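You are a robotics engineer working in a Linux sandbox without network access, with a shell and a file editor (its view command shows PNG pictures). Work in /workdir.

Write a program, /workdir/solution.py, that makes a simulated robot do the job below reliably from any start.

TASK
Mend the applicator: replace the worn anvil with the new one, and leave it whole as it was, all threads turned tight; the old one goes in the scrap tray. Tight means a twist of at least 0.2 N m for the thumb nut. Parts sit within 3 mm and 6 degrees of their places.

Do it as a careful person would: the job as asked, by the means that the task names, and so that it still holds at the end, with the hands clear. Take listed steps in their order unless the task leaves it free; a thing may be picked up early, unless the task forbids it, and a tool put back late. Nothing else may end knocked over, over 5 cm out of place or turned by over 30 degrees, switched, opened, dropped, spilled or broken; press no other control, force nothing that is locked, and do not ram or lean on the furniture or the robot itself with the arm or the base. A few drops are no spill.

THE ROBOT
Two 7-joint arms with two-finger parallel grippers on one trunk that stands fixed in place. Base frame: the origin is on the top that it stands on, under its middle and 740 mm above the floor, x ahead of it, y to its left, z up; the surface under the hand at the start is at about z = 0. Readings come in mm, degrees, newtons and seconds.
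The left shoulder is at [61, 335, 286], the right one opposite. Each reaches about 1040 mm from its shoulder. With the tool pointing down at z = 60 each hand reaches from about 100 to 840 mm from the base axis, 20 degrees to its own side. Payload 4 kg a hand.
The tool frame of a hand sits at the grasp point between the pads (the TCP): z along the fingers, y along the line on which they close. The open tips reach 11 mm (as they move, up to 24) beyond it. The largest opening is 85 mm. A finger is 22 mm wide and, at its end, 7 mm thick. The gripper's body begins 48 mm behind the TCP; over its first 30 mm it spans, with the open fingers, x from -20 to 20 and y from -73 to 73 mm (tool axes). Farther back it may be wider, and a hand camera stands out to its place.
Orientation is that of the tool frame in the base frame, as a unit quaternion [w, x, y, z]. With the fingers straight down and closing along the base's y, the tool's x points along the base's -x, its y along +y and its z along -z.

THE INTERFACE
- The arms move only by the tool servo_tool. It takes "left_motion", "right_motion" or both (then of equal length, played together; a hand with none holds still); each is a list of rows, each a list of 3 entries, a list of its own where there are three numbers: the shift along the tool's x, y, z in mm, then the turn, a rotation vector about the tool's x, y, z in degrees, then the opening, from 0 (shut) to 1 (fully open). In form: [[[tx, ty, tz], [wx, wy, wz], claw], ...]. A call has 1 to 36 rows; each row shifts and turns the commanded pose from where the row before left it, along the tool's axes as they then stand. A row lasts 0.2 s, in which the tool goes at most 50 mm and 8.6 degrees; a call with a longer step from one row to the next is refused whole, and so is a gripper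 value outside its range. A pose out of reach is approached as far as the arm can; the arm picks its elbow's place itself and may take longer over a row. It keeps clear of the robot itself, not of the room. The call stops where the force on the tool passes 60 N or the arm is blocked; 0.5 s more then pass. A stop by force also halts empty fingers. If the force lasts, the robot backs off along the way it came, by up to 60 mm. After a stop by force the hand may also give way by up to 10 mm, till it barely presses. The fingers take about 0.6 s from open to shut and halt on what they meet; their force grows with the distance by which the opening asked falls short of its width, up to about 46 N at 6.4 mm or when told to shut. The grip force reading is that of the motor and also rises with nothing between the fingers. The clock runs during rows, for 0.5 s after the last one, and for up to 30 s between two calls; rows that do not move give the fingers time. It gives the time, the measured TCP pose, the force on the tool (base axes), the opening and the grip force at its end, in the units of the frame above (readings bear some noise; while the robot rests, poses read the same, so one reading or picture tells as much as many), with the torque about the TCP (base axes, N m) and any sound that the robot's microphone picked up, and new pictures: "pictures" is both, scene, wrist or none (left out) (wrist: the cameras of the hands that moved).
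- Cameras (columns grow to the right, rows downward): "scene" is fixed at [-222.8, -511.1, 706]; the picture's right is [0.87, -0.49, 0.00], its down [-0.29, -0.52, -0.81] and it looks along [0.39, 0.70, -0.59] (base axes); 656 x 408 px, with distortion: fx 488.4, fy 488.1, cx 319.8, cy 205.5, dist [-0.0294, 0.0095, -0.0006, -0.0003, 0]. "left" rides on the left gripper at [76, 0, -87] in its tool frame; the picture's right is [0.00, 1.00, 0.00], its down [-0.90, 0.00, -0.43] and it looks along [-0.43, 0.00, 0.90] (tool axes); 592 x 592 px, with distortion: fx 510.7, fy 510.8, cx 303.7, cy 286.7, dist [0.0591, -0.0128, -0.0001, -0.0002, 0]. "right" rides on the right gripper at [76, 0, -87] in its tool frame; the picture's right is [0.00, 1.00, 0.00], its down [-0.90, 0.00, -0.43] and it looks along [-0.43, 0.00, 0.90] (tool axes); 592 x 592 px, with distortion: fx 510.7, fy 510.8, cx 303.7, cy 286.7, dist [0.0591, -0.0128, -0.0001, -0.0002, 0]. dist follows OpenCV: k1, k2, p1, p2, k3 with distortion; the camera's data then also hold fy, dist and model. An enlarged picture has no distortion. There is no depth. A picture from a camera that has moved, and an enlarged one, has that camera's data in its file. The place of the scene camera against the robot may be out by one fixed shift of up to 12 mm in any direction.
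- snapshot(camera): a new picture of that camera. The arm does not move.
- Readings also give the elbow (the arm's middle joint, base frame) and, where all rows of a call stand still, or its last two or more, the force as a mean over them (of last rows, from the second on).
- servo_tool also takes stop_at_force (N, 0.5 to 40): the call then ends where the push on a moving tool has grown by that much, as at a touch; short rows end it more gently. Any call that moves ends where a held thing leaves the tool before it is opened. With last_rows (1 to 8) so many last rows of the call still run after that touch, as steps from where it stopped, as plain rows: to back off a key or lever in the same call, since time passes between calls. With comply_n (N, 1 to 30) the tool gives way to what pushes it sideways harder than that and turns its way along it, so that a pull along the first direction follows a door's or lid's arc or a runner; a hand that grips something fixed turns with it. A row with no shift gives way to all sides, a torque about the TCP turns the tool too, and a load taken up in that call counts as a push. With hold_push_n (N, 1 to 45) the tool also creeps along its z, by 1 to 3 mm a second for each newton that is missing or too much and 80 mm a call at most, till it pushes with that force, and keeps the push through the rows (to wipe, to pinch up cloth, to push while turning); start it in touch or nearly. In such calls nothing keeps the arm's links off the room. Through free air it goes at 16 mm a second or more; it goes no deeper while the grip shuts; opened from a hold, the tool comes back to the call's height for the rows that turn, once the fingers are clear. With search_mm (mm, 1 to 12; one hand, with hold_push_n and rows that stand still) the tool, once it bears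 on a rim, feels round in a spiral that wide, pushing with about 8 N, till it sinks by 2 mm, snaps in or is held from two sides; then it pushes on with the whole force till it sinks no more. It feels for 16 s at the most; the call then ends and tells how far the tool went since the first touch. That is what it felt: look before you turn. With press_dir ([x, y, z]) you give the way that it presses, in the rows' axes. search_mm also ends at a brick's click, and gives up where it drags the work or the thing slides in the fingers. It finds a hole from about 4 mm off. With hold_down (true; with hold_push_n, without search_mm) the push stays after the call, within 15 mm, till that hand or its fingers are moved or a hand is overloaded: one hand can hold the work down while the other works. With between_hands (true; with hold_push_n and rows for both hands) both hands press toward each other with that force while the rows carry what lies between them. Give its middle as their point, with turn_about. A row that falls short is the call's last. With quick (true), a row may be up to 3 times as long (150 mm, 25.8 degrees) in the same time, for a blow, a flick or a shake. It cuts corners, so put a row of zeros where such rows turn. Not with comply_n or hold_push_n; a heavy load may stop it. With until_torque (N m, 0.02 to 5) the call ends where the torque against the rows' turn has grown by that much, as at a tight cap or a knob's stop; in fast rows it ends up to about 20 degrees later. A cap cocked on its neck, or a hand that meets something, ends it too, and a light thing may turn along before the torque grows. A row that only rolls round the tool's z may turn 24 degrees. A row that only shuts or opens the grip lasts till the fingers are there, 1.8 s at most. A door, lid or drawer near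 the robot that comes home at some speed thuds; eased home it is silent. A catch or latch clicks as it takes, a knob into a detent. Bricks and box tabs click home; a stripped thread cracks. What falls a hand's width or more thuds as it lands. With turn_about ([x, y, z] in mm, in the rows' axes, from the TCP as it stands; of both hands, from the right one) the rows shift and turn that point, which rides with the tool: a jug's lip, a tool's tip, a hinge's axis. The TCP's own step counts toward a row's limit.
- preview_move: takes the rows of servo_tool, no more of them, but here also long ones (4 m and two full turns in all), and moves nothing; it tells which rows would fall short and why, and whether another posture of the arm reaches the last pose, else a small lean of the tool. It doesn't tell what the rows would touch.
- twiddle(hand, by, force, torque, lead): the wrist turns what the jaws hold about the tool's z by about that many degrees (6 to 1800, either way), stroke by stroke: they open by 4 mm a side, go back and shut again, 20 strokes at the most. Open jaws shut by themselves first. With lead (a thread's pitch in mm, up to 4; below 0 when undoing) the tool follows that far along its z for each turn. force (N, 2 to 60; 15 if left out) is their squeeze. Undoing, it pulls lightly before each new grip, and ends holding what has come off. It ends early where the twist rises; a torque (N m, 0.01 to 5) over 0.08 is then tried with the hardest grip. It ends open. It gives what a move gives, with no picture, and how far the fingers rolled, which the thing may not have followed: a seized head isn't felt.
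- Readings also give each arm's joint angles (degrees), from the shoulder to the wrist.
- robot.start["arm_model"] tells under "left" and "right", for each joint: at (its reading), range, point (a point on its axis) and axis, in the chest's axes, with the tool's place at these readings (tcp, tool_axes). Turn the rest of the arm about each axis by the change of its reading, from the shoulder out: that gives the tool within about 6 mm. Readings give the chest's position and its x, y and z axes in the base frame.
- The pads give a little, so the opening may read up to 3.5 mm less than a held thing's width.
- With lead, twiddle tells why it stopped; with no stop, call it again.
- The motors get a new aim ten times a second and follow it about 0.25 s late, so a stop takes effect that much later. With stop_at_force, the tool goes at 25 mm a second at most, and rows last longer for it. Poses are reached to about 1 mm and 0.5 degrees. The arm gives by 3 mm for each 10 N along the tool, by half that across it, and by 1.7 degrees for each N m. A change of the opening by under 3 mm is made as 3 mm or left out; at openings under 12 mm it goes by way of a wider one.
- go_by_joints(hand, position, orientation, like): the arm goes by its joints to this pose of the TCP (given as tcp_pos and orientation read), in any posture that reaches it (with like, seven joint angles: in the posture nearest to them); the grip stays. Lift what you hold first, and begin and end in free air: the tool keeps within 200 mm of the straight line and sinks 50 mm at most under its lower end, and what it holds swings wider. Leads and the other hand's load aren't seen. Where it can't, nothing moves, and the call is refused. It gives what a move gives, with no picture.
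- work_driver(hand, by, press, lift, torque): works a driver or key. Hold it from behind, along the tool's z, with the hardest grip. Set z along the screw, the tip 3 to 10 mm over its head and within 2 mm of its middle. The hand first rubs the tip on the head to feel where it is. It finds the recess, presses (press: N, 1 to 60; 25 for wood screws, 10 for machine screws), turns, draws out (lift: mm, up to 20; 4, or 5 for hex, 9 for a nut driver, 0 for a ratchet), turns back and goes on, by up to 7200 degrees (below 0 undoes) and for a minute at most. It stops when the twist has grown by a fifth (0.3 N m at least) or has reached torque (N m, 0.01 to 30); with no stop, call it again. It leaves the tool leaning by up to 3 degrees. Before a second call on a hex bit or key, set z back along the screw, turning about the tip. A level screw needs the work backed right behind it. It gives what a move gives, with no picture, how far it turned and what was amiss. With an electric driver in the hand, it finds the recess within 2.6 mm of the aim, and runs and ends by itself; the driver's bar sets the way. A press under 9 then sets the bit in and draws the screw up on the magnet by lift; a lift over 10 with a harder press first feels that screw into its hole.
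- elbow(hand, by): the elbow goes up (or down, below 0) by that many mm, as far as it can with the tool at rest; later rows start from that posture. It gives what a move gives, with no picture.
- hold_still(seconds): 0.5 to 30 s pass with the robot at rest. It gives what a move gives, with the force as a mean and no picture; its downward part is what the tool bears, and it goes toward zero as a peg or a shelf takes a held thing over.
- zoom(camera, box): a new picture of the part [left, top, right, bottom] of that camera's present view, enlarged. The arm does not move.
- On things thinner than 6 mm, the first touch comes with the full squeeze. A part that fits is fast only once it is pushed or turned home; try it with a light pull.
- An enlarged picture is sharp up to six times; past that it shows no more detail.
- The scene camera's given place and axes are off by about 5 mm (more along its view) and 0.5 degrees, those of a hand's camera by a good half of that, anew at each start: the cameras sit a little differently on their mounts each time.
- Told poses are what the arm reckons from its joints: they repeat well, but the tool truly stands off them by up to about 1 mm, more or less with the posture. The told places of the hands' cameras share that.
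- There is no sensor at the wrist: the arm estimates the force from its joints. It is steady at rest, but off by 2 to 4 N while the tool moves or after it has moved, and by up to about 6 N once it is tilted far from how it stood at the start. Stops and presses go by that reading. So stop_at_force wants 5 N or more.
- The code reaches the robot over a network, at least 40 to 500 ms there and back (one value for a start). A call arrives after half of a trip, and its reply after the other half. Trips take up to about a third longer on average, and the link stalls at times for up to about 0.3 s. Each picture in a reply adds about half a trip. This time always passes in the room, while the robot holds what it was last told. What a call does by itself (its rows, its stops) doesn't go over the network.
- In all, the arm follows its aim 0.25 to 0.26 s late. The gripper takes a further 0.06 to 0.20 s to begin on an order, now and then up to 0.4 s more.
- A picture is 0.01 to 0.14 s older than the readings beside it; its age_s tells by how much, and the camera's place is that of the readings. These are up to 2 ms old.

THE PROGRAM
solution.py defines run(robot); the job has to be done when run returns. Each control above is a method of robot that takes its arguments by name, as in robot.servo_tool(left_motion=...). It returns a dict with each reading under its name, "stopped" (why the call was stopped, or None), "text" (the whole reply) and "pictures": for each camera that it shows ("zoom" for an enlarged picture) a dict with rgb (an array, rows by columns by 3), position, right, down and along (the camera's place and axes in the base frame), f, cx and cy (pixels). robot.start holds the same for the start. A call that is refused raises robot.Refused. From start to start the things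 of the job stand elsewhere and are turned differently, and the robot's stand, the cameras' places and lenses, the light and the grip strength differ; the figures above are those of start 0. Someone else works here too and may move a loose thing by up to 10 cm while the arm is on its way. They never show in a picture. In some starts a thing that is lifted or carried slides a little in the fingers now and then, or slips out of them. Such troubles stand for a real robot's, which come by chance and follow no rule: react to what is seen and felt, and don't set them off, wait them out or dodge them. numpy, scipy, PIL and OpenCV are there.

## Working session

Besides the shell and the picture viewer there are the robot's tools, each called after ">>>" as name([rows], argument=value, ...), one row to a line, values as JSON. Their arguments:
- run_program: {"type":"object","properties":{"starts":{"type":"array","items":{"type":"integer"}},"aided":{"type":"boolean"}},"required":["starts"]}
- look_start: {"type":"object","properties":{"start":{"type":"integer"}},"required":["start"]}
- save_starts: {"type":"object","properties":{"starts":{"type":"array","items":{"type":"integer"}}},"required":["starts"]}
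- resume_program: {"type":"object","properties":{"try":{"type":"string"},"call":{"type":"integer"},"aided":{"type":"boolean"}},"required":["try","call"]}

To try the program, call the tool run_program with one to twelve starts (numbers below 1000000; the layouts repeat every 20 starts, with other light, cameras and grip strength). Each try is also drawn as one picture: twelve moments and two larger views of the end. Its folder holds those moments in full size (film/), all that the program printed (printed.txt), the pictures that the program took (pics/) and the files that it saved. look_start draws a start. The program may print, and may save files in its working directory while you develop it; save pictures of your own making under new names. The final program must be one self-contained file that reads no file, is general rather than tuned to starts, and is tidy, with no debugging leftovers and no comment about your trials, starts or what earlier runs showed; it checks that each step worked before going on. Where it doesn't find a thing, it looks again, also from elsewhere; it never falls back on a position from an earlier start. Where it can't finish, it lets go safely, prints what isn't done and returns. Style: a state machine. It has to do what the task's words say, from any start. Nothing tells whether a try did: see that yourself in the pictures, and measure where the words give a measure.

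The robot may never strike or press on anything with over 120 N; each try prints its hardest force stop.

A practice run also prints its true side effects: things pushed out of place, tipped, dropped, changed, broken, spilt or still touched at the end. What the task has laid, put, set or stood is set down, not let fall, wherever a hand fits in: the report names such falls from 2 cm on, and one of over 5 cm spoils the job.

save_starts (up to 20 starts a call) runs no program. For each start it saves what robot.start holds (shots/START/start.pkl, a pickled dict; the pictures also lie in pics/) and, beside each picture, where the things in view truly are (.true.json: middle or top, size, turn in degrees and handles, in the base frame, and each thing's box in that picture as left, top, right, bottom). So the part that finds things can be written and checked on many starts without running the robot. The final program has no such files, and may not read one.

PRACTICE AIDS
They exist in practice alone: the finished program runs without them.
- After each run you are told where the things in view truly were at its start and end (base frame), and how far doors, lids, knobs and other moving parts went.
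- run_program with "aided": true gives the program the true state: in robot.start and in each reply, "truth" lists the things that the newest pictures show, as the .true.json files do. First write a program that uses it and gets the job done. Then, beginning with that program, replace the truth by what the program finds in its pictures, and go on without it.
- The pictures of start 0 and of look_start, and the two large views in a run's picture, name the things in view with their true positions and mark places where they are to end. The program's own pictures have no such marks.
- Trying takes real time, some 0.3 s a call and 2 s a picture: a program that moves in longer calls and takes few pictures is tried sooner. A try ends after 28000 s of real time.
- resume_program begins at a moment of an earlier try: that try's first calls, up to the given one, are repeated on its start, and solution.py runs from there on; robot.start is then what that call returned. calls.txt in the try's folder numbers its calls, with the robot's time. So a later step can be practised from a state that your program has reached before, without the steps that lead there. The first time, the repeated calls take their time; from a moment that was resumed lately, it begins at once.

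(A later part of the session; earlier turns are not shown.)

```bash
cd /workdir; python dev/sm.py 027; for s in 163 177; do echo == $s; grep -n -B12 -A6 "SETBACK draw_tray" runs/027_start$s/log.txt | cut -c1-230; done
```

```text
start139 r>b !carry@80 !carry@80 S nn>b fn>b g>b k>b wa>t na>s k>s g>s !carry@368 S g>s !lift@395 S g>s fn>s fn>s nn>s nn>s r>s !carry@672 !carry@672 S r>b r>s | tight strokes [2, 2] nut yaw ['86.0', '59.0', '32.0', '6.0'] ins [] elbow -352 ['heard: thud'] 3723s
start159 r>b nn>b fn>b g>b k>b wa>t na>s k>s g>s fn>s fn>s nn>s nn>s r>s | tight strokes [2, 2] nut yaw ['76.0', '48.0', '23.0', '-4.0'] ins [] elbow -383 [] 3481s
start160 r>b nn>b fn>b g>b k>b wa>t na>s k>s g>s fn>s fn>s nn>s nn>s r>s | tight strokes [2, 2] nut yaw ['-42.0', '-69.0', '21.0', '-5.0'] ins [] elbow -352 [] 3334s
start163 r>b nn>b fn>b g>b k>b !carry@247 S wa>t na>s k>s g>s fn>s fn>s nn>s nn>s r>s !draw_tray@629 S | tight strokes [2, 2] nut yaw ['15.0', '-14.0', '26.0', '-1.0'] ins [] elbow -361 ['heard: thud'] 3636s
start167 r>b nn>b fn>b g>b k>b wa>t na>s k>s g>s fn>s fn>s nn>s nn>s r>s | tight strokes [2, 2] nut yaw ['63.0', '35.0', '62.0', '34.0'] ins [] elbow -301 [] 3945s
start168 r>b nn>b fn>b g>b k>b wa>t na>s !lift@293 S na>s k>s g>s fn>s fn>s nn>s nn>s r>s !carry@635 !carry@635 S r>b S r>b r>s | tight strokes [2, 2] nut yaw ['75.0', '47.0', '17.0', '-11.0'] ins ['guide:3', 'near nut:3'] elbow -363 ['heard: thud'] 3881s
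start171 r>b nn>b fn>b g>b k>b wa>t na>s k>s g>s fn>s fn>s nn>s nn>s r>s | tight strokes [2, 2] nut yaw ['19.0', '-10.0', '24.0', '-4.0'] ins [] elbow -347 [] 3396s
start174 r>b nn>b fn>b g>b k>b wa>t na>s k>s !take@308 S k>s g>s fn>s fn>s nn>s nn>s r>s | tight strokes [2, 2] nut yaw ['72.0', '44.0', '26.0', '0.0'] ins [] elbow -354 [] 4219s
start175 r>b nn>b fn>b g>b k>b wa>t na>s k>s g>s fn>s fn>s nn>s nn>s r>s | tight strokes [2, 2] nut yaw ['24.0', '-4.0', '24.0', '-3.0'] ins [] elbow -340 [] 3035s
start177 r>b nn>b fn>b g>b k>b wa>t na>s k>s g>s fn>s fn>s nn>s nn>s r>s !draw_tray@627 S | tight strokes [2, 2] nut yaw ['18.0', '-13.0', '26.0', '-3.0'] ins ['keeper:4'] elbow -367 [] 3436s
== 163
966-  #626 t1106 servo1  [155.7 150.3 142.7  -0.4   0.6 -90.3] F [-1.   1.2  0.4] Tz -0.01 w 38.4 0.1 j [83 34  7 91 -5 55 16] e [ 96 -96 634] 
967-  #627 t1107 servo4  [155.1 150.4 188.2  -0.4   0.6 -90.3] F [-1.2  1.7 -0.5] Tz 0.01 w 38.4 0.0 j [83 31  7 88 -4 62 15] e [  93 -117  647] 
968-  #628 zoom [10, 1, 539, 530]
969-    fit ? sup 0.56 moved [-0.53, -0.05, 0.68] [0.08, -0.01, -0.13] -> [139.8 149.4  -0.2] yaw 0.01 tilt [-0.  -0.1]
970-    fit RAM sup 0.51 moved [0.11, 0.06, -0.16] [0.0, 0.09, -0.26] -> [167.8 149.3  45.6] yaw -0.25 tilt [ 0.1 -0.1]
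971-    agree 0.94
972-    fit RAM sup 0.52 moved [0.67, -0.9, -2.47] [-0.07, -0.63, -0.01] -> [169.  148.4  43.6] yaw -0.00 tilt [-0.7 -0. ]
973-== draw_tray worn anvil -> seat (call 629, real 3545)
974-   TRUE [120.0, -144.0, 28.0] -120.0 0 mine [ 119.9 -144.2   28.3]
975-  #632 t1112 servo11  [ 175.6 -149.2   90.   -16.8   -0.4  -89.9] F [-1.4  1.   1.4] Tz 0.11 w 32.3 0.0 j [ 76  23  12 133   4  39  22] e [ 104 -170  673] 
976-  #633 t1114 servo10 {'stop_at_force': 12} [ 176.  -161.8   47.1  -16.8   -0.4  -89.9] F [-0.4  1.4  0.4] Tz 0.05 w 32.3 0.1 j [ 74  30  11 137   4  28  22] e [ 122 -126  649] 
977-  #634 t1115 servo1 {'stop_at_force': 12} [ 176.  -161.7   47.3  -16.8   -0.4  -89.9] F [-0.4  1.3  0.5] Tz 0.04 w 32.3 0.0 j [ 75  30  11 137   4  28  22] e [ 122 -127  649] 
978:!! SETBACK draw_tray the fingers met something on their way to the tray's rim
979-== recover worn anvil -> seat (call 634, real 3554)
980-   TRUE [120.0, -144.0, 28.0] -120.0 0 mine [ 119.9 -144.2   28.3]
981-  #635 t1118 servo9 {'stop_at_force': 15} [ 175.6 -148.4   91.   -16.7   -0.4  -89.8] F [-0.6  0.3  0. ] Tz -0.13 w 32.3 0.0 j [ 76  23  11 133   5  40  21] e [ 105 -172  673] 
982-  #636 t1118 servo1 {'stop_at_force': 15} [ 175.7 -148.6   90.7  -16.8   -0.4  -89.8] F [-0.7  0.3  0. ] Tz -0.12 w 32.3 0.0 j [ 76  23  11 133   5  40  21] e [ 106 -171  673] 
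983-== search worn anvil -> seat (call 636, real 3558)
984-   TRUE [120.0, -144.0, 28.0] -120.0 0 mine [ 119.9 -144.2   28.3]
== 177
959-    fit ? sup 0.57 moved [-0.31, 0.3, 0.55] [-0.04, -0.05, -0.06] -> [140.3 150.1   0.5] yaw -0.18 tilt [-0.1  0. ]
960-    fit RAM sup 0.56 moved [0.02, 0.06, -0.37] [0.04, -0.01, 0.08] -> [168.3 150.2  46.2] yaw -0.10 tilt [-0.1 -0. ]
961-    agree 0.93
962-    fit RAM sup 0.58 moved [0.06, 0.01, -0.8] [0.28, -0.02, 0.14] -> [168.3 150.3  45.7] yaw -0.04 tilt [-0.1 -0.2]
963-== draw_tray worn anvil -> seat (call 627, real 3311)
964-   TRUE [119.0, -145.0, 28.0] -121.0 0 mine [ 119.8 -145.4   28.5]
965-  #630 t1049 servo13  [ 231.  -119.4  175.5   -2.8    0.1 -118.9] F [ 0.9  1.5 -1. ] Tz 0.11 w 32.5 0.1 j [ 63   8  11 126   0  48   9] e [  91 -282  703] 
966-  #631 t1052 servo13  [ 231.2 -120.   136.   -11.1    0.  -205.2] F [ 1.7  1.8 -0.3] Tz 0.04 w 32.5 0.0 j [ 80  18  29 125  -3  47 -76] e [  89 -198  684] 
967-  #632 t1056 servo13  [ 175.7 -152.5  107.   -17.    -0.3 -269.8] F [ 0.9  1.7 -2. ] Tz -0.05 w 32.5 0.1 j [ 103   25   48  133  -12   44 -136] e [  25 -151  665] 
968-  #633 t1056 servo2  [ 175.7 -152.1   92.1  -17.2   -0.3 -269.8] F [ 0.7  1.6 -1. ] Tz -0.06 w 32.5 0.0 j [ 101   28   46  134  -15   42 -134] e [  28 -133  657] 
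969-  #634 t1059 servo10 {'stop_at_force': 12} [ 175.8 -165.8   49.   -17.2   -0.3 -269.8] F [ 0.1  1.  -0.3] Tz 0.08 w 32.5 0.0 j [  94   34   39  138  -22   31 -127] e [ 49 -92 633] 
970-  #635 t1060 servo1 {'stop_at_force': 12} [ 175.8 -165.6   49.2  -17.2   -0.3 -269.8] F [ 0.1  1.1 -0.5] Tz 0.08 w 32.5 0.0 j [  94   34   39  138  -22   31 -127] e [ 49 -92 633] 
971:!! SETBACK draw_tray the fingers met something on their way to the tray's rim
972-== recover worn anvil -> seat (call 635, real 3337)
973-   TRUE [119.0, -145.0, 28.0] -121.0 0 mine [ 119.8 -145.4   28.5]
974-  #636 t1062 servo9 {'stop_at_force': 15} [ 175.7 -152.3   91.7  -17.    -0.3 -269.8] F [ 0.   1.1 -1.9] Tz 0.00 w 32.5 0.1 j [ 101   28   46  134  -15   41 -133] e [  28 -134  657] 
975-  #637 t1063 servo1 {'stop_at_force': 15} [ 175.7 -152.4   91.8  -17.1   -0.2 -269.8] F [ 0.   1.2 -1.8] Tz 0.00 w 32.5 0.1 j [ 101   28   46  134  -15   42 -133] e [  28 -133  657] 
976-== search worn anvil -> seat (call 637, real 3343)
977-   TRUE [119.0, -145.0, 28.0] -121.0 0 mine [ 119.8 -145.4   28.5]
```

```bash
cd /workdir; grep -n "^==\|TRUE\|!!" runs/027_start160/log.txt | grep -A1 "far nut" | cut -c1-150 | tail -30; awk '/== tighten far nut/,/== release/' runs/027_start160/log.txt | cut -c1-140 | head -80
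```

```text
575:== plan far nut -> seat (call 343, real 1712)
576:   TRUE [405.0, -255.0, 11.0] -42.0 0 mine [ 405.4 -255.2   11.4]
577:== approach far nut -> seat (call 345, real 1715)
578:   TRUE [405.0, -255.0, 11.0] -42.0 0 mine [ 405.4 -255.2   11.4]
584:== take far nut -> seat (call 349, real 1725)
585:   TRUE [405.0, -255.0, 11.0] -42.0 0 mine [ 405.6 -255.1   11.8]
588:== lift far nut -> seat (call 351, real 1730)
589:   TRUE [405.0, -255.0, 11.0] -42.0 0 mine [ 405.6 -255.1   11.8]
595:== carry far nut -> seat (call 354, real 1741)
596:   TRUE [406.0, -255.0, 55.0] -42.0 0 mine [ 406.  -255.    55.9]
599:== insert far nut -> seat (call 358, real 1760)
600:   TRUE [406.0, -255.0, 55.0] -42.0 0 mine [ 406.  -255.    55.9]
617:== release far nut -> seat (call 365, real 1782)
618:   TRUE [167.0, 254.0, 86.0] -42.0 0 mine [167.9 254.2  86.2]
626:== choose far nut -> seat (call 368, real 1792)
627:   TRUE [168.0, 254.0, 76.0] -42.0 0 mine [168.7 254.   77.2]
628:== plan far nut -> seat (call 368, real 1792)
629:   TRUE [168.0, 254.0, 76.0] -42.0 0 mine [168.7 254.   77.2]
630:== approach far nut -> seat (call 370, real 1794)
631:   TRUE [168.0, 254.0, 76.0] -42.0 0 mine [168.7 254.   77.2]
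638:== take far nut -> seat (call 373, real 1799)
639:   TRUE [168.0, 254.0, 76.0] -42.0 0 mine [168.9 254.2  77.4]
642:== screw_on far nut -> seat (call 375, real 1806)
643:   TRUE [168.0, 254.0, 76.0] -42.0 0 mine [168.9 254.2  77.4]
691:== tighten far nut -> seat (call 424, real 2359)
692:   TRUE [168.0, 254.0, 76.0] -42.0 0 mine [168.9 254.2  77.4]
727:== release far nut -> seat (call 460, real 2480)
728:   TRUE [168.0, 254.0, 76.0] -42.0 0 mine [168.9 254.2  77.4]
736:== choose far nut -> seat (call 463, real 2485)
737:   TRUE [168.0, 254.0, 68.0] -69.0 0 mine [168.8 253.8  69.3]
== tighten far nut -> seat (call 424, real 2359)
   TRUE [168.0, 254.0, 76.0] -42.0 0 mine [168.9 254.2  77.4]
  #426 preview right hand would fall short: row 4 (row 4: the arm would meet the other arm; short by 114.0 mm and 0.0 degrees; another postu
  #428 t783 servo3  [ 169.   253.8   91.9   -0.    -0.1 -221.4] F [-1.2  2.   0. ] Tz -0.01 w 32.8 0.0 j [  93   52   29   71  -25   64 -104
  #429 t785 servo3  [ 169.3  254.    91.9   -0.    -0.1 -213.2] F [-1.1  0.4 -0.7] Tz 0.04 w 32.8 0.1 j [ 92  51  27  71 -23  63 -97] e [ 52
  #430 t786 servo3  [ 169.   254.2   92.2   -0.    -0.1 -205.5] F [-1.1  0.5 -0.7] Tz 0.10 w 32.8 0.0 j [ 92  51  25  70 -21  63 -91] e [ 57
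  #431 t787 servo3  [ 168.8  254.    91.7   -0.1   -0.2 -197.4] F [-0.6 -0.4 -1.2] Tz 0.02 w 32.8 0.1 j [ 91  51  23  70 -20  62 -84] e [ 63
  #432 t788 servo3  [ 168.9  254.3   91.7   -0.2   -0.2 -189.4] F [ 0.5  1.4 -1.3] Tz 0.01 w 32.8 0.0 j [ 90  51  21  70 -18  62 -77] e [ 68
  #433 t790 servo3  [ 168.6  254.    92.    -0.3   -0.2 -181.4] F [-1.1  1.3 -0.5] Tz 0.00 w 32.8 0.0 j [ 89  50  19  70 -16  62 -70] e [ 73
  #434 t791 servo3  [ 169.2  253.6   91.7   -0.1    0.1 -173.3] F [-2.5  1.   1.1] Tz -0.03 w 32.8 0.2 j [ 87  50  16  70 -14  61 -63] e [ 8
  #435 t792 servo1  [ 169.1  254.1   91.7   -0.1    0.1 -173.3] F [-2.1  2.6  0.6] Tz 0.08 w 25.9 41.2 j [ 87  50  16  70 -14  61 -63] e [ 8
  #436 t793 servo2  [ 169.2  254.    91.7   -0.1    0.1 -178.9] F [-1.3 -0.3  1.2] Tz 0.33 w 25.6 40.9 j [ 88  50  18  70 -16  62 -68] e [ 7
  #437 t794 servo2  [ 168.9  253.9   91.7    0.     0.1 -184.6] F [-1.6  2.8  0.5] Tz 0.37 w 25.6 40.6 j [ 89  50  19  70 -17  62 -73] e [ 7
  #438 t795 servo2  [ 169.1  253.8   91.6    0.     0.1 -190.7] F [-2.  -0.6  0.4] Tz 0.39 w 25.6 40.9 j [ 89  51  20  71 -18  62 -78] e [ 7
  #439 t796 servo2  [ 169.1  253.6   91.6    0.     0.1 -196.8] F [ 0.2  1.7 -0.9] Tz 0.34 w 25.9 41.1 j [ 90  51  22  71 -19  62 -83] e [ 6
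  #440 t797 servo2  [ 168.9  253.6   91.6    0.     0.1 -203.1] F [-0.8  1.7 -0.2] Tz 0.31 w 25.9 41.1 j [ 91  51  23  71 -20  62 -89] e [ 6
  #441 t798 servo2  [ 168.8  253.5   91.6    0.     0.1 -209.2] F [-1.4  0.5  1.9] Tz 0.16 w 25.6 40.4 j [ 91  51  25  71 -22  62 -94] e [ 5
  #442 t799 servo2  [ 169.1  253.2   91.5   -0.3   -0.3 -214.9] F [-2.2 -1.7  0.4] Tz 0.32 w 25.6 40.8 j [  92   51   26   71  -22   63 -100
  #443 t800 servo2  [ 168.3  253.6   91.7   -0.1   -0.1 -220.6] F [-2.1 -1.1  1.1] Tz 0.49 w 25.9 40.4 j [  93   52   27   71  -24   63 -104
  #444 t802 servo1  [ 169.2  253.9   92.4    0.    -0.  -221.5] F [-1.4 -0.8 -0.5] Tz 0.08 w 33.3 0.0 j [  93   52   27   71  -24   63 -105]
  #445 t803 servo3  [ 169.2  254.1   92.     0.    -0.  -213.6] F [-3.   1.8 -1.6] Tz 0.10 w 33.3 0.1 j [ 92  51  26  71 -22  63 -98] e [ 55
  #446 t804 servo3  [ 169.4  253.8   91.7    0.    -0.  -205.5] F [-0.4  0.4 -0.9] Tz -0.02 w 33.3 0.1 j [ 91  51  23  71 -20  62 -91] e [ 6
  #447 t806 servo3  [ 168.7  253.7   92.5    0.    -0.  -197.4] F [-1.6  0.3  1. ] Tz -0.01 w 33.3 0.0 j [ 90  51  21  71 -19  62 -84] e [ 6
  #448 t807 servo3  [ 169.2  253.6   91.6    0.    -0.  -189.3] F [-1.3  0.9 -1.3] Tz 0.02 w 33.3 0.1 j [ 90  51  21  71 -18  62 -76] e [ 68
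  #449 t808 servo3  [ 169.2  254.1   91.8   -0.1   -0.1 -181.1] F [-1.7  0.7 -0.7] Tz -0.03 w 33.3 0.0 j [ 89  50  19  70 -16  62 -70] e [ 7
  #450 t809 servo2  [ 168.4  254.2   91.5   -0.1   -0.1 -173.5] F [ 0.5  1.3 -1.7] Tz 0.00 w 33.3 0.0 j [ 88  50  17  70 -15  61 -63] e [ 78
  #451 t810 servo1  [ 168.4  254.1   91.5   -0.1   -0.  -173.5] F [ 0.7  0.8 -1.7] Tz 0.05 w 25.6 40.7 j [ 88  50  17  70 -15  61 -63] e [ 7
  #452 t811 servo2  [ 168.4  254.    91.5   -0.1   -0.1 -178.7] F [-0.1 -0.1  0.4] Tz 0.28 w 25.9 41.0 j [ 88  50  18  70 -16  62 -68] e [ 7
  #453 t812 servo2  [ 168.5  253.9   91.5   -0.    -0.1 -184.9] F [-1.6  0.4  0.2] Tz 0.32 w 25.9 40.9 j [ 89  50  20  71 -17  62 -73] e [ 7
  #454 t813 servo2  [ 168.1  253.9   91.5    0.    -0.  -190.6] F [-1.   0.1 -1.6] Tz 0.42 w 25.6 40.7 j [ 90  51  21  71 -18  62 -78] e [ 6
  #455 t814 servo2  [ 168.2  253.8   91.5    0.    -0.  -196.6] F [ 0.6 -1.2 -0.6] Tz 0.44 w 25.6 40.6 j [ 90  51  22  71 -19  62 -83] e [ 6
  #456 t815 servo2  [ 169.   253.4   91.5    0.    -0.  -202.8] F [-0.7 -1.4 -0.9] Tz 0.30 w 25.9 41.3 j [ 91  51  24  71 -20  62 -88] e [ 6
  #457 t816 servo2  [ 168.5  253.5   91.5    0.    -0.  -209. ] F [-0.4  2.2 -1.2] Tz 0.20 w 25.6 40.5 j [ 92  51  25  71 -22  62 -94] e [ 5
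  #458 t818 servo2  [ 168.5  253.7   91.4    0.    -0.  -214.8] F [-2.6  0.4  1.2] Tz 0.25 w 25.6 40.3 j [ 92  51  26  71 -23  63 -99] e [ 5
  #459 t819 servo2  [ 169.5  252.9   91.1   -0.2    0.1 -220.7] F [-2.  -2.1  0.3] Tz 0.37 w 25.6 40.8 j [  93   52   28   71  -24   64 -104
  #460 t820 servo1  [ 168.8  254.3   91.1    0.2   -0.2 -221.4] F [-1.5  0.7 -0.6] Tz -0.01 w 33.3 0.0 j [  93   52   28   71  -24   63 -105
== release far nut -> seat (call 460, real 2480)
```

```bash
cd /workdir; for s in 139 167 175; do awk '/== draw_tray/,/== choose/' runs/027_start$s/log.txt | grep -v "^ *fit\|agree" | cut -c1-150 | tail -16; done; grep -n -B22 -A30 "SETBACK take" runs/027_start174/log.txt | cut -c1-170
```

```text
   TRUE [204.0, -199.0, 28.0] 175.0 0 mine [ 204.9 -198.8   27.5]
  #798 t1334 servo13  [ 226.2 -131.5  105.3    1.2   17.    -3.6] F [-0.4  2.  -0.2] Tz 0.04 w 32.8 0.1 j [  4  30 -44 126  11  43 122] e [ 269 -323  
  #799 t1336 elbow0 {'by': 300} [ 225.5 -131.4  105.2    1.2   17.    -3.6] F [-0.3  2.6  0. ] Tz 0.06 w 32.8 0.1 j [ 18  25 -25 127  -2  42 137] e [ 
     TEXT right hand out of reach, approached as far as the arm can: row 1
  #800 t1337 servo3  [ 226.2 -131.2   89.6    1.2   17.    -3.6] F [ 0.7  1.8 -0.7] Tz 0.11 w 32.8 0.1 j [ 18  28 -24 128  -2  39 137] e [ 246 -275  6
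  #801 t1340 servo10 {'stop_at_force': 12} [ 212.6 -130.7   46.7    1.2   17.    -3.6] F [0.6 2.4 0.1] Tz 0.23 w 32.8 0.0 j [ 22  34 -22 131   1  29 1
  #802 t1341 servo1  [ 212.9 -130.2   46.9    1.2   17.    -3.6] F [-0.4  1.7 -0.1] Tz 0.00 w 11.2 4.9 j [ 22  34 -22 131   1  29 134] e [ 280 -250  6
  #803 t1342 servo3 {'stop_at_force': 15} [ 206.  -117.3   46.8    1.    16.9   -3. ] F [0.4 0.9 0.8] Tz 0.08 w 10.9 5.2 j [ 24  34 -23 130   0  29 13
  #804 t1343 servo3 {'stop_at_force': 15} [ 199.7 -103.7   47.1    0.7   16.9   -2.5] F [ 1.5  0.6 -0.4] Tz -0.02 w 10.9 4.4 j [ 27  35 -23 130   0  2
  #805 t1344 servo3 {'stop_at_force': 15} [193.2 -90.7  46.7   0.2  16.8  -1.5] F [ 2.1 -0.2  0.7] Tz 0.03 w 10.9 5.2 j [ 30  35 -23 128   0  30 128] 
  #806 t1346 servo3 {'stop_at_force': 15} [186.9 -77.   47.1   0.   16.8  -0.9] F [0.8 0.9 0.3] Tz 0.01 w 10.9 5.3 j [ 32  36 -23 127   0  30 126] e [
  #807 t1347 servo3 {'stop_at_force': 15} [180.5 -64.3  46.9   0.1  17.2  -0.5] F [1.6 0.  0.4] Tz 0.08 w 10.9 5.0 j [ 34  36 -24 126   0  30 125] e [
  #808 t1348 servo3 {'stop_at_force': 15} [174.4 -50.6  46.7  -0.2  16.9   0.5] F [ 1.1  1.2 -0.8] Tz 0.07 w 10.9 5.7 j [ 37  36 -23 124  -2  31 125] 
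  #809 t1349 servo1  [174.4 -50.5  46.6  -0.1  16.9   0.3] F [ 1.1  1.  -0.5] Tz 0.04 w 32.0 0.0 j [ 37  36 -23 124  -2  31 125] e [ 261 -186  626] 
  #810 t1350 servo4  [187.  -51.   90.   -0.1  16.9   0.3] F [-0.3  2.2 -0.5] Tz -0.05 w 32.0 0.0 j [ 34  30 -25 121  -2  40 126] e [ 240 -218  650] 
== choose worn anvil -> seat (call 810, real 3703)
  #677 t1268 servo4  [ 192.7 -158.6   90.9  -16.5    4.4 -103.6] F [-1.4 -0.8 -0.5] Tz 0.04 w 32.1 0.1 j [ 59  24   0 131   7  42  12] e [ 152 -188  6
== choose worn anvil -> seat (call 677, real 3835)
== draw_tray worn anvil -> seat (call 697, real 3887)
   TRUE [130.0, -181.0, 28.0] -133.0 0 mine [ 128.8 -181.7   27.7]
  #700 t1304 servo7  [ 193.7 -160.5   89.4  -16.5    4.5 -104. ] F [-1.1 -0.1 -0.1] Tz 0.10 w 31.6 0.2 j [ 58  24   0 131   8  41  11] e [ 154 -189  6
  #701 t1307 servo10 {'stop_at_force': 12} [ 190.6 -173.2   46.4  -16.4    4.4 -104. ] F [-1.6  0.9 -0.8] Tz 0.21 w 31.6 0.1 j [ 58  31   1 136   9  3
  #702 t1308 servo1  [ 190.3 -173.3   46.5  -16.6    4.4 -104.1] F [-2.5  1.4 -0.3] Tz 0.19 w 10.8 7.5 j [ 58  31   1 136   9  30  10] e [ 178 -151  6
  #703 t1310 servo3 {'stop_at_force': 15} [ 178.9 -166.3   46.3  -16.7    3.6 -101.7] F [0.3 0.1 0.4] Tz 0.12 w 10.8 7.5 j [ 61  31   0 136  10  30   
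  #704 t1311 servo3 {'stop_at_force': 15} [ 168.  -159.1   46.4  -16.8    2.6  -99.2] F [-0.5 -0.4 -0.1] Tz 0.02 w 10.8 7.1 j [ 64  31  -1 136  10  30
  #705 t1312 servo3 {'stop_at_force': 15} [ 157.1 -152.4   46.1  -16.9    2.   -97.2] F [-0.6  0.7 -1. ] Tz 0.08 w 10.8 7.2 j [ 67  31  -1 136  10  30
  #706 t1314 servo3 {'stop_at_force': 15} [ 145.4 -145.8   46.8  -16.8    1.6  -94.9] F [ 0.4  0.4 -1.4] Tz 0.07 w 10.8 7.1 j [ 69  31  -2 136  10  31
  #707 t1315 servo3 {'stop_at_force': 15} [ 134.2 -138.8   46.6  -17.1    0.6  -92.6] F [-1.   0.3 -0.9] Tz 0.08 w 10.8 7.2 j [ 72  31  -3 135  10  31
  #708 t1316 servo3 {'stop_at_force': 15} [ 122.8 -132.    46.4  -17.    -0.   -90.2] F [0.3 1.  0.4] Tz -0.05 w 10.8 6.9 j [ 75  31  -4 134  10  32  
  #709 t1318 servo1  [ 122.8 -132.    46.4  -17.    -0.   -90.2] F [-0.5  0.7  0.3] Tz -0.10 w 31.6 0.1 j [ 75  31  -4 134  10  32   2] e [ 122 -122  
  #710 t1320 servo4  [ 122.9 -118.2   89.7  -17.    -0.   -90.4] F [-1.2 -0.2  0.7] Tz -0.01 w 31.6 0.0 j [ 74  25  -6 130   8  42   3] e [ 115 -164  
== choose worn anvil -> seat (call 710, real 3926)
  #566 t943 servo4  [ 238.2 -128.1   90.6   -1.2   16.8 -175. ] F [-0.1  0.1  0.3] Tz 0.02 w 32.0 0.0 j [ 35  27  -3 125 -12  43 -24] e [ 216 -226  66
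== choose worn anvil -> seat (call 566, real 2866)
== draw_tray worn anvil -> seat (call 591, real 2937)
   TRUE [221.0, -185.0, 28.0] -146.0 0 mine [ 221.1 -185.    26.7]
  #594 t994 servo10  [ 233.2 -128.5   89.6   -1.6   17.  -175.2] F [-0.9 -0.5  1.5] Tz -0.13 w 31.5 0.0 j [ 31  27  -9 125  -8  43 -29] e [ 226 -236  
  #595 t996 servo9 {'stop_at_force': 12} [ 220.4 -130.2   46.3   -1.6   17.1 -175.2] F [0.9 0.1 1.1] Tz 0.05 w 31.5 0.2 j [ 32  33 -10 129  -9  33 -28
  #596 t997 servo1  [ 220.5 -130.    46.3   -1.5   17.  -175.2] F [0.6 0.5 1. ] Tz 0.04 w 11.2 5.9 j [ 32  33 -10 129  -9  33 -28] e [ 257 -212  638] 
  #597 t998 servo2 {'stop_at_force': 15} [ 213.6 -125.3   46.2   -1.3   17.1 -176.1] F [2.5 0.1 0.3] Tz 0.12 w 10.8 6.0 j [ 33  33 -10 129  -9  32 -30
  #598 t999 servo2 {'stop_at_force': 15} [ 206.2 -120.9   46.2   -1.2   17.  -176.8] F [ 2.6 -0.7 -0.2] Tz -0.12 w 10.8 5.7 j [ 34  33 -10 130 -10  31
  #599 t1000 servo2 {'stop_at_force': 15} [ 198.7 -116.2   46.6   -0.9   17.  -177.6] F [ 1.7 -0.5  0.4] Tz -0.17 w 11.2 5.7 j [ 36  33 -10 130 -11  3
  #600 t1001 servo2 {'stop_at_force': 15} [ 191.7 -112.3   46.7   -0.7   17.  -178.3] F [ 1.7 -0.4 -0.1] Tz -0.01 w 11.2 6.0 j [ 37  33 -11 131 -12  3
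  #601 t1002 servo2 {'stop_at_force': 15} [ 184.6 -107.    46.8   -0.5   16.9 -179.2] F [ 2.6 -0.9 -0.4] Tz 0.05 w 11.2 5.8 j [ 38  32 -11 131 -13  29
  #602 t1003 servo2 {'stop_at_force': 15} [ 177.1 -102.3   46.2   -0.1   17.2 -180.1] F [ 2.1  0.7 -0.7] Tz 0.04 w 11.2 5.9 j [ 39  32 -12 132 -14  28
  #603 t1004 servo1  [ 177.1 -102.6   46.5    0.    17.2 -180.1] F [1.  0.6 0.9] Tz -0.11 w 32.0 0.1 j [ 38  32 -12 132 -14  28 -36] e [ 239 -194  642
  #604 t1005 servo4  [ 190.9 -102.1   90.     0.    17.1 -180.1] F [-0.2  0.7 -1.3] Tz -0.11 w 32.0 0.1 j [ 37  26 -11 128 -13  39 -37] e [ 207 -225  
== choose worn anvil -> seat (call 604, real 3003)
467-  #301 t656 servo4  [154.2 200.4 114.6   0.  -14.7   0.2] F [0.3 0.8 0.5] Tz 0.23 w 30.0 0.2 j [ 82  42 -10  85  26  56  75] e [104 -52 599] 
468-  #302 zoom [84, 64, 522, 502]
469-    fit ? sup 0.51 moved [0.19, 0.08, 0.35] [-0.01, 0.02, -0.02] -> [189.7 200.9   0.5] yaw 0.02 tilt [ 0. -0.]
470-    fit NEW_ANVIL sup 0.66 moved [-0.29, 0.15, 0.95] [-0.04, 0.03, 0.16] -> [167.4 201.1  29.5] yaw 0.18 tilt [0. 0.]
471-    agree 0.82
472-    fit NEW_ANVIL sup 0.70 moved [-2.5, 0.12, 2.59] [-0.11, 2.6, 0.12] -> [164.2 201.   31.1] yaw 0.14 tilt [2.6 0.1]
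473-== choose new anvil -> seat (call 302, real 1950)
474-   TRUE [168.0, 200.0, 50.0] 0.0 0 mine [167.4 201.1  51. ]
475-== plan keeper -> seat (call 302, real 1950)
476-   TRUE [286.0, -16.0, 5.0] 15.0 0 mine [285.8 -15.5   5.3]
477-== approach keeper -> seat (call 304, real 1954)
478-   TRUE [286.0, -16.0, 5.0] 15.0 0 mine [285.8 -15.5   5.3]
479-  #306 t662 servo13  [170.3  59.2 107.9  -0.1  -6.1 -43.5] F [ 1.1 -1.2 -0.8] Tz 0.32 w 38.9 0.2 j [ 75  28  -5 112  13  39  47] e [ 116 -140  657] 
480-  #307 t666 servo12  [297.2 -55.9  70.5  -0.    0.3 -74.7] F [ 1.2  0.5 -0.3] Tz 0.29 w 38.9 0.0 j [ 48  30  -1 120   1  30  56] e [ 202 -180  652] 
481-  #308 zoom [32, 0, 573, 541]
482-    fit KEEPER sup 0.77 moved [-0.13, 0.0, -0.11] [0.01, 0.0, -0.02] -> [285.7 -15.5   0.1] yaw 15.01 tilt [ 0. -0.]
483-    agree 0.98
484-== take keeper -> seat (call 308, real 1969)
485-   TRUE [286.0, -16.0, 5.0] 15.0 0 mine [285.7 -15.5   5.1]
486-  #309 t668 servo3  [296.4 -55.3  53.6   0.1  -0.4 -75.2] F [-1.9  0.2  0.4] Tz 0.33 w 38.9 0.0 j [ 49  32   0 122   1  26  54] e [ 209 -168  644] 
487-  #310 t671 servo6 {'stop_at_force': 12} [296.9 -54.8  32.8   0.   -0.3 -75.2] F [ 0.2 -0.1  1.7] Tz 0.15 w 38.9 0.7 j [ 49  35  -1 122   1  23  54] e [ 222 -154  632
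488-  #311 t672 servo2 {'stop_at_force': 12} [296.8 -55.2  32.8   0.1  -0.1 -75.2] F [-1.   1.6  0.1] Tz 0.12 w 38.9 0.7 j [ 48  35  -1 122   1  23  54] e [ 224 -155  632
489:!! SETBACK take the fingers met something on their way to the keeper
490-== recover keeper -> seat (call 311, real 1982)
491-   TRUE [286.0, -16.0, 5.0] 15.0 0 mine [285.7 -15.5   5.1]
492-  #312 t676 servo10 {'stop_at_force': 15} [296.5 -56.   78.    0.2  -0.1 -75.2] F [0.  1.  0.2] Tz -0.04 w 38.9 0.0 j [ 48  28  -2 121   2  31  54] e [ 198 -187  657]
493-== search keeper -> seat (call 312, real 1988)
494-   TRUE [286.0, -16.0, 5.0] 15.0 0 mine [285.7 -15.5   5.1]
495-  #314 t679 servo11  [102.1 -54.4 296.8  -0.2   0.1 -42.9] F [-1.   1.1  1.4] Tz 0.21 w 38.9 0.1 j [ 61  -2 -19 110  -1  72  57] e [  57 -348  706] 
496-  #315 t681 servo1  [102.1 -54.4 296.5  -0.2   0.1 -42.9] F [-1.   1.   1.3] Tz 0.20 w 85.3 0.2 j [ 61  -2 -19 110  -1  72  57] e [  57 -348  706] 
497-  #316 zoom [0, 0, 591, 591]
498-  #318 t686 servo13  [ 194.7  -76.1  197.8    0.     0.2 -117.8] F [0.3 0.  0.6] Tz 0.12 w 85.3 0.1 j [ 52   6 -11 123   1  51  -1] e [  92 -298  704] 
499-  #319 t687 servo2  [ 194.7  -76.1  197.9    0.     0.2 -117.8] F [0.2 0.1 0.5] Tz 0.11 w 85.3 0.2 j [ 52   6 -11 123   1  51  -1] e [  92 -298  704] 
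500-  #320 zoom [0, 0, 591, 591]
501-  #322 t692 servo12  [ 267.4 -115.9  296.6    0.3    0.1 -177.8] F [ 0.   1.6 -0.7] Tz 0.05 w 85.3 0.1 j [ 44   0  -2 109   0  71 -43] e [  64 -334  707] 
502-  #323 zoom [0, 0, 591, 591]
503-    fit TRAY sup 0.62 moved [-2.65, -1.06, 0.2] [0.58, -0.74, -0.15] -> [ 169.6 -119.5    1.9] yaw -0.02 tilt [-0.9 -0.6]
504-    agree 0.97
505-    fit TRAY sup 0.36 moved [0.98, -0.52, -1.23] [0.01, -0.05, 0.4] -> [ 177.9 -114.2   17.5] yaw 0.40 tilt [-0. -0.]
506-    agree 0.85
507-    fit TRAY sup 0.34 moved [-2.0, -0.79, -3.43] [-0.03, -0.07, 11.9] -> [ 174.9 -114.5   15.3] yaw 179.90 tilt [-0.1  0. ]
508-    agree 0.87
509-    fit TRAY sup 0.21 moved [-0.97, -3.56, -0.38] [0.0, -0.0, 3.42] -> [ 175.9 -117.2   18.4] yaw 75.42 tilt [-0. -0.]
510-    fit TRAY sup 0.20 moved [0.65, 0.36, 0.22] [0.01, -0.0, 0.13] -> [ 177.5 -113.3   19. ] yaw 108.13 tilt [-0. -0.]
511-    fit TRAY sup 0.22 moved [-0.99, -0.21, -0.86] [-0.01, 0.01, -15.51] -> [ 175.9 -113.9   17.9] yaw 20.49 tilt [0. 0.]
512-  #325 t697 servo9  [ 328.5  -40.8  181.2   -0.1   -0.2 -210.7] F [-0.1  1.6  1. ] Tz 0.18 w 85.3 0.0 j [ 51  20   6 108  -2  53 -75] e [ 154 -221  681] 
513-  #326 zoom [0, 0, 591, 591]
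514-  #328 t701 servo5  [ 312.5  -63.5  191.2   -0.1   -0.2 -210.7] F [ 0.2  1.3 -0.1] Tz 0.31 w 85.3 0.0 j [ 51  16   6 111  -2  53 -75] e [ 137 -244  690] 
515-  #329 zoom [0, 0, 591, 591]
516-  #331 t706 servo13  [ 300.7    1.1  191.6   -0.1    0.4 -125.9] F [-1.1  2.1  1.3] Tz 0.11 w 85.3 0.1 j [ 43  22 -14 103   6  56  -6] e [ 177 -227  677] 
517-  #332 t707 servo3  [ 300.6    1.   191.6   -0.1    0.4 -126. ] F [-1.3  1.9  1.3] Tz 0.12 w 85.3 0.0 j [ 43  22 -14 103   6  56  -6] e [ 177 -227  677] 
518-  #333 zoom [0, 0, 591, 591]
519-  #335 t712 servo13  [238.7 -14.5 191.4   0.2  -0.2 -41.3] F [ 0.4  1.  -0.4] Tz 0.16 w 85.3 0.2 j [ 32  19 -36 111  14  54  64] e [ 178 -263  684] 
```

```bash
cd /workdir; sed -n '486,489p' runs/027_start174/log.txt | cut -c100-400; grep -n "keeper" runs/027_start174/log.txt | head -30; awk '/== set_down keeper/,/== choose/' runs/027_start174/log.txt | cut -c1-260 | head -20; awk '/== take keeper -> seat/,/== carry/' runs/027_start174/log.txt | cut -c1-260 | tail -12; cd dev; python rp.py 027_start174 308r 308 333r
```

```text
 49  32   0 122   1  26  54] e [ 209 -168  644] 
z 0.15 w 38.9 0.7 j [ 49  35  -1 122   1  23  54] e [ 222 -154  632] stopped in row 6 (right hand): the force on the tool changed by as much as was asked; the commanded pose now lies on the row's line, as far along as the tool got
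z 0.12 w 38.9 0.7 j [ 48  35  -1 122   1  23  54] e [ 224 -155  632] stopped in row 2 (right hand): the force on the tool changed by as much as was asked; the commanded pose now lies on the row's line, as far along as the tool got

331:== plan keeper -> bench (call 228, real 1676)
333:== approach keeper -> bench (call 230, real 1678)
342:== take keeper -> bench (call 234, real 1691)
346:== lift keeper -> bench (call 236, real 1699)
353:== carry keeper -> bench (call 239, real 1713)
356:== set_down keeper -> bench (call 242, real 1726)
363:== release keeper -> bench (call 245, real 1740)
370:== choose keeper -> bench (call 248, real 1747)
475:== plan keeper -> seat (call 302, real 1950)
477:== approach keeper -> seat (call 304, real 1954)
484:== take keeper -> seat (call 308, real 1969)
489:!! SETBACK take the fingers met something on their way to the keeper
490:== recover keeper -> seat (call 311, real 1982)
493:== search keeper -> seat (call 312, real 1988)
531:== choose keeper -> seat (call 338, real 2067)
533:== plan keeper -> seat (call 338, real 2067)
535:== approach keeper -> seat (call 340, real 2071)
543:== take keeper -> seat (call 345, real 2093)
547:== lift keeper -> seat (call 347, real 2100)
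554:== carry keeper -> seat (call 350, real 2114)
559:== insert keeper -> seat (call 355, real 2142)
571:== release keeper -> seat (call 359, real 2161)
580:== choose keeper -> seat (call 362, real 2172)
== set_down keeper -> bench (call 242, real 1726)
   TRUE [168.0, 200.0, 84.0] 0.0 0 mine [167.3 200.   84.4]
  #243 zoom [0, 0, 591, 591]
    fit KEEPER sup 0.79 moved [0.05, -0.01, -0.05] [0.0, -0.03, -0.02] -> [284.7 -14.5  25.2] yaw 14.95 tilt [-0.1 -0.1]
    fit KEEPER sup 0.79 moved [0.05, -0.01, -0.06] [0.01, -0.02, -0.02] -> [284.7 -14.5  25.2] yaw 14.95 tilt [-0.1 -0.1]
  #244 t556 servo2  [296.7 -54.8  50.8  -0.2  -0.1 -75.1] F [ 1.   1.9 -1.4] Tz 0.28 w 31.9 44.0 j [ 46  32  -4 121   6  27  50] e [ 220 -172  642] 
  #245 t558 servo6 {'stop_at_force': 8} [296.5 -55.2  26.   -0.2  -0.1 -75.1] F [ 0.   0.1 -1.8] Tz 0.25 w 31.9 44.0 j [ 46  36  -4 122   7  22  49] e [ 234 -155  627] stopped in row 6 (right hand): the force on the tool changed by as much as was asked; the co
== release keeper -> bench (call 245, real 1740)
   TRUE [285.0, -15.0, 30.0] 15.0 0 mine [284.7 -14.5  30.2]
  #246 t559 servo1  [296.5 -55.1  26.1  -0.2  -0.1 -75.1] F [-0.1  0.2  0. ] Tz 0.26 w 39.7 0.0 j [ 46  36  -4 122   7  22  49] e [ 234 -155  627] 
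  #247 t561 servo4  [296.6 -54.5  71.   -0.2  -0.1 -75.1] F [-0.8  0.5  0.5] Tz 0.09 w 39.7 0.1 j [ 45  30  -6 120   6  30  49] e [ 210 -186  652] 
  #248 zoom [29, 0, 572, 542]
    fit KEEPER sup 0.80 moved [0.79, -0.48, 0.25] [0.01, 0.0, 0.04] -> [285.8 -15.5   0.3] yaw 15.04 tilt [ 0. -0.]
    agree 0.99
== choose keeper -> bench (call 248, real 1747)
== take keeper -> seat (call 345, real 2093)
   TRUE [268.0, -41.0, 5.0] 14.0 0 mine [267.4 -39.4   5. ]
  #346 t733 servo3  [ 258.4    0.4   54.     0.1    0.3 -256.2] F [-0.7  0.1  0.5] Tz 0.18 w 39.7 0.0 j [  78   35   28  118  -30   34 -106] e [115 -91 628] 
  #347 t735 servo6 {'stop_at_force': 12} [ 258.3    0.6   25.3    0.1    0.3 -256.4] F [-1.6  0.2  1.2] Tz 0.10 w 39.7 0.1 j [  76   39   24  119  -33   29 -104] e [130 -73 612] 
== lift keeper -> seat (call 347, real 2100)
   TRUE [268.0, -41.0, 5.0] 14.0 0 mine [267.4 -39.4   5. ]
  #348 t737 servo1  [ 258.3    0.5   25.6   -0.     0.3 -256.4] F [-2.4  0.1  2.1] Tz 0.10 w 31.9 43.7 j [  76   39   24  119  -33   29 -104] e [130 -73 612] 
  #349 t740 servo9 {'stop_at_force': 15} [ 258.3    0.8   71.4    0.2    0.3 -256.2] F [-0.4  0.1 -2.1] Tz 0.01 w 31.9 43.7 j [  80   33   30  118  -28   36 -108] e [ 108 -102  637] 
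  #350 zoom [0, 0, 591, 591]
    fit KEEPER sup 0.73 moved [0.99, 0.05, -0.49] [0.01, 0.17, 0.13] -> [267.5 -39.3  45.7] yaw -166.39 tilt [ 0.2 -0.1]
    fit KEEPER sup 0.73 moved [1.07, 0.04, -0.73] [0.02, 0.33, 0.14] -> [267.5 -39.4  45.9] yaw -166.40 tilt [0.2 0.1]
== carry keeper -> seat (call 350, real 2114)
```

View /workdir/pics/m.png

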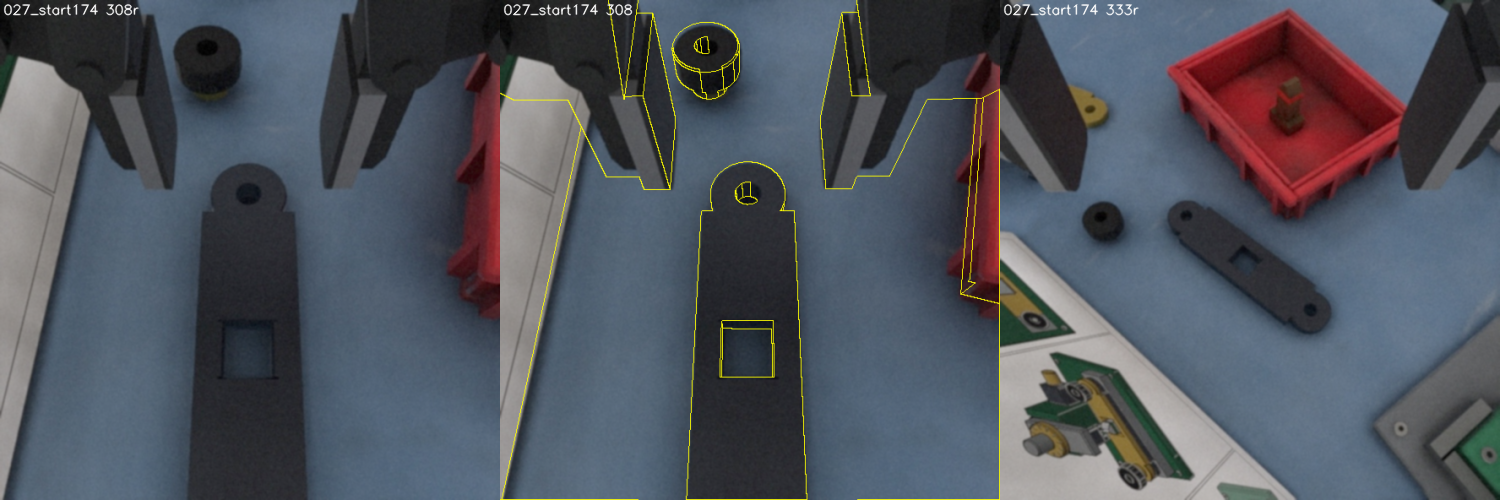

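```bash
cd /workdir; ls; ls src dev; wc -l src/*.py; cat dev/mk.py; cat dev/ed.py
```

```text
dev
pics
runs
shots
solution.py
src
start0
dev:
b1.py
b2.py
b3.py
b4.py
b5.py
base.py
bundle.py
c1.py
c2.py
c3.py
c4.py
d2.py
d3.py
d4.py
d5.py
dbg.py
dims.json
dims.py
dims_new.json
e1.py
e2.py
ed.py
g2.py
g3.py
g4.py
h1.py
layouts.py
lg.sh
lib.py
mk.py
mkres.py
mont.py
n1.py
n2.py
n3.py
p1.py
p2.py
p3.py
p4.py
p5.py
rp.py
slides.py
sm.py
spy.py
t1.py
tints.pkl
tri.py
w1.py
w2.py
x_drop.py
x_drop2.py
x_tight.py
x_torque.py
x_tray.py
zm.py

src:
00_head.py
10_geometry.py
20_pictures.py
30_shapes.py
40_search.py
50_arm.py
60_planning.py
70_cell.py
80_job.py
   18 src/00_head.py
  202 src/10_geometry.py
  252 src/20_pictures.py
  100 src/30_shapes.py
  175 src/40_search.py
  201 src/50_arm.py
  277 src/60_planning.py
  384 src/70_cell.py
  363 src/80_job.py
 1972 total
import sys; sys.path.insert(0,'/workdir/dev')
from lib import source
upto=sys.argv[1]; open('/workdir/solution.py','w').write(source(upto)+''.join('\n\n'+open(f'/workdir/dev/{n}.py').read() for n in sys.argv[2:]))
import py_compile; py_compile.compile('/workdir/solution.py',cfile='/tmp/x.pyc',doraise=True)
def sub(f, old, new, end=None):
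    f='/workdir/src/'+[n for n in __import__('os').listdir('/workdir/src') if n.startswith(f)][0]
    s=open(f).read()
    if end: old=s[s.index(old):s.index(end, s.index(old))]
    assert s.count(old)==1,(f,old[:50],s.count(old))
    open(f,'w').write(s.replace(old,new))
```

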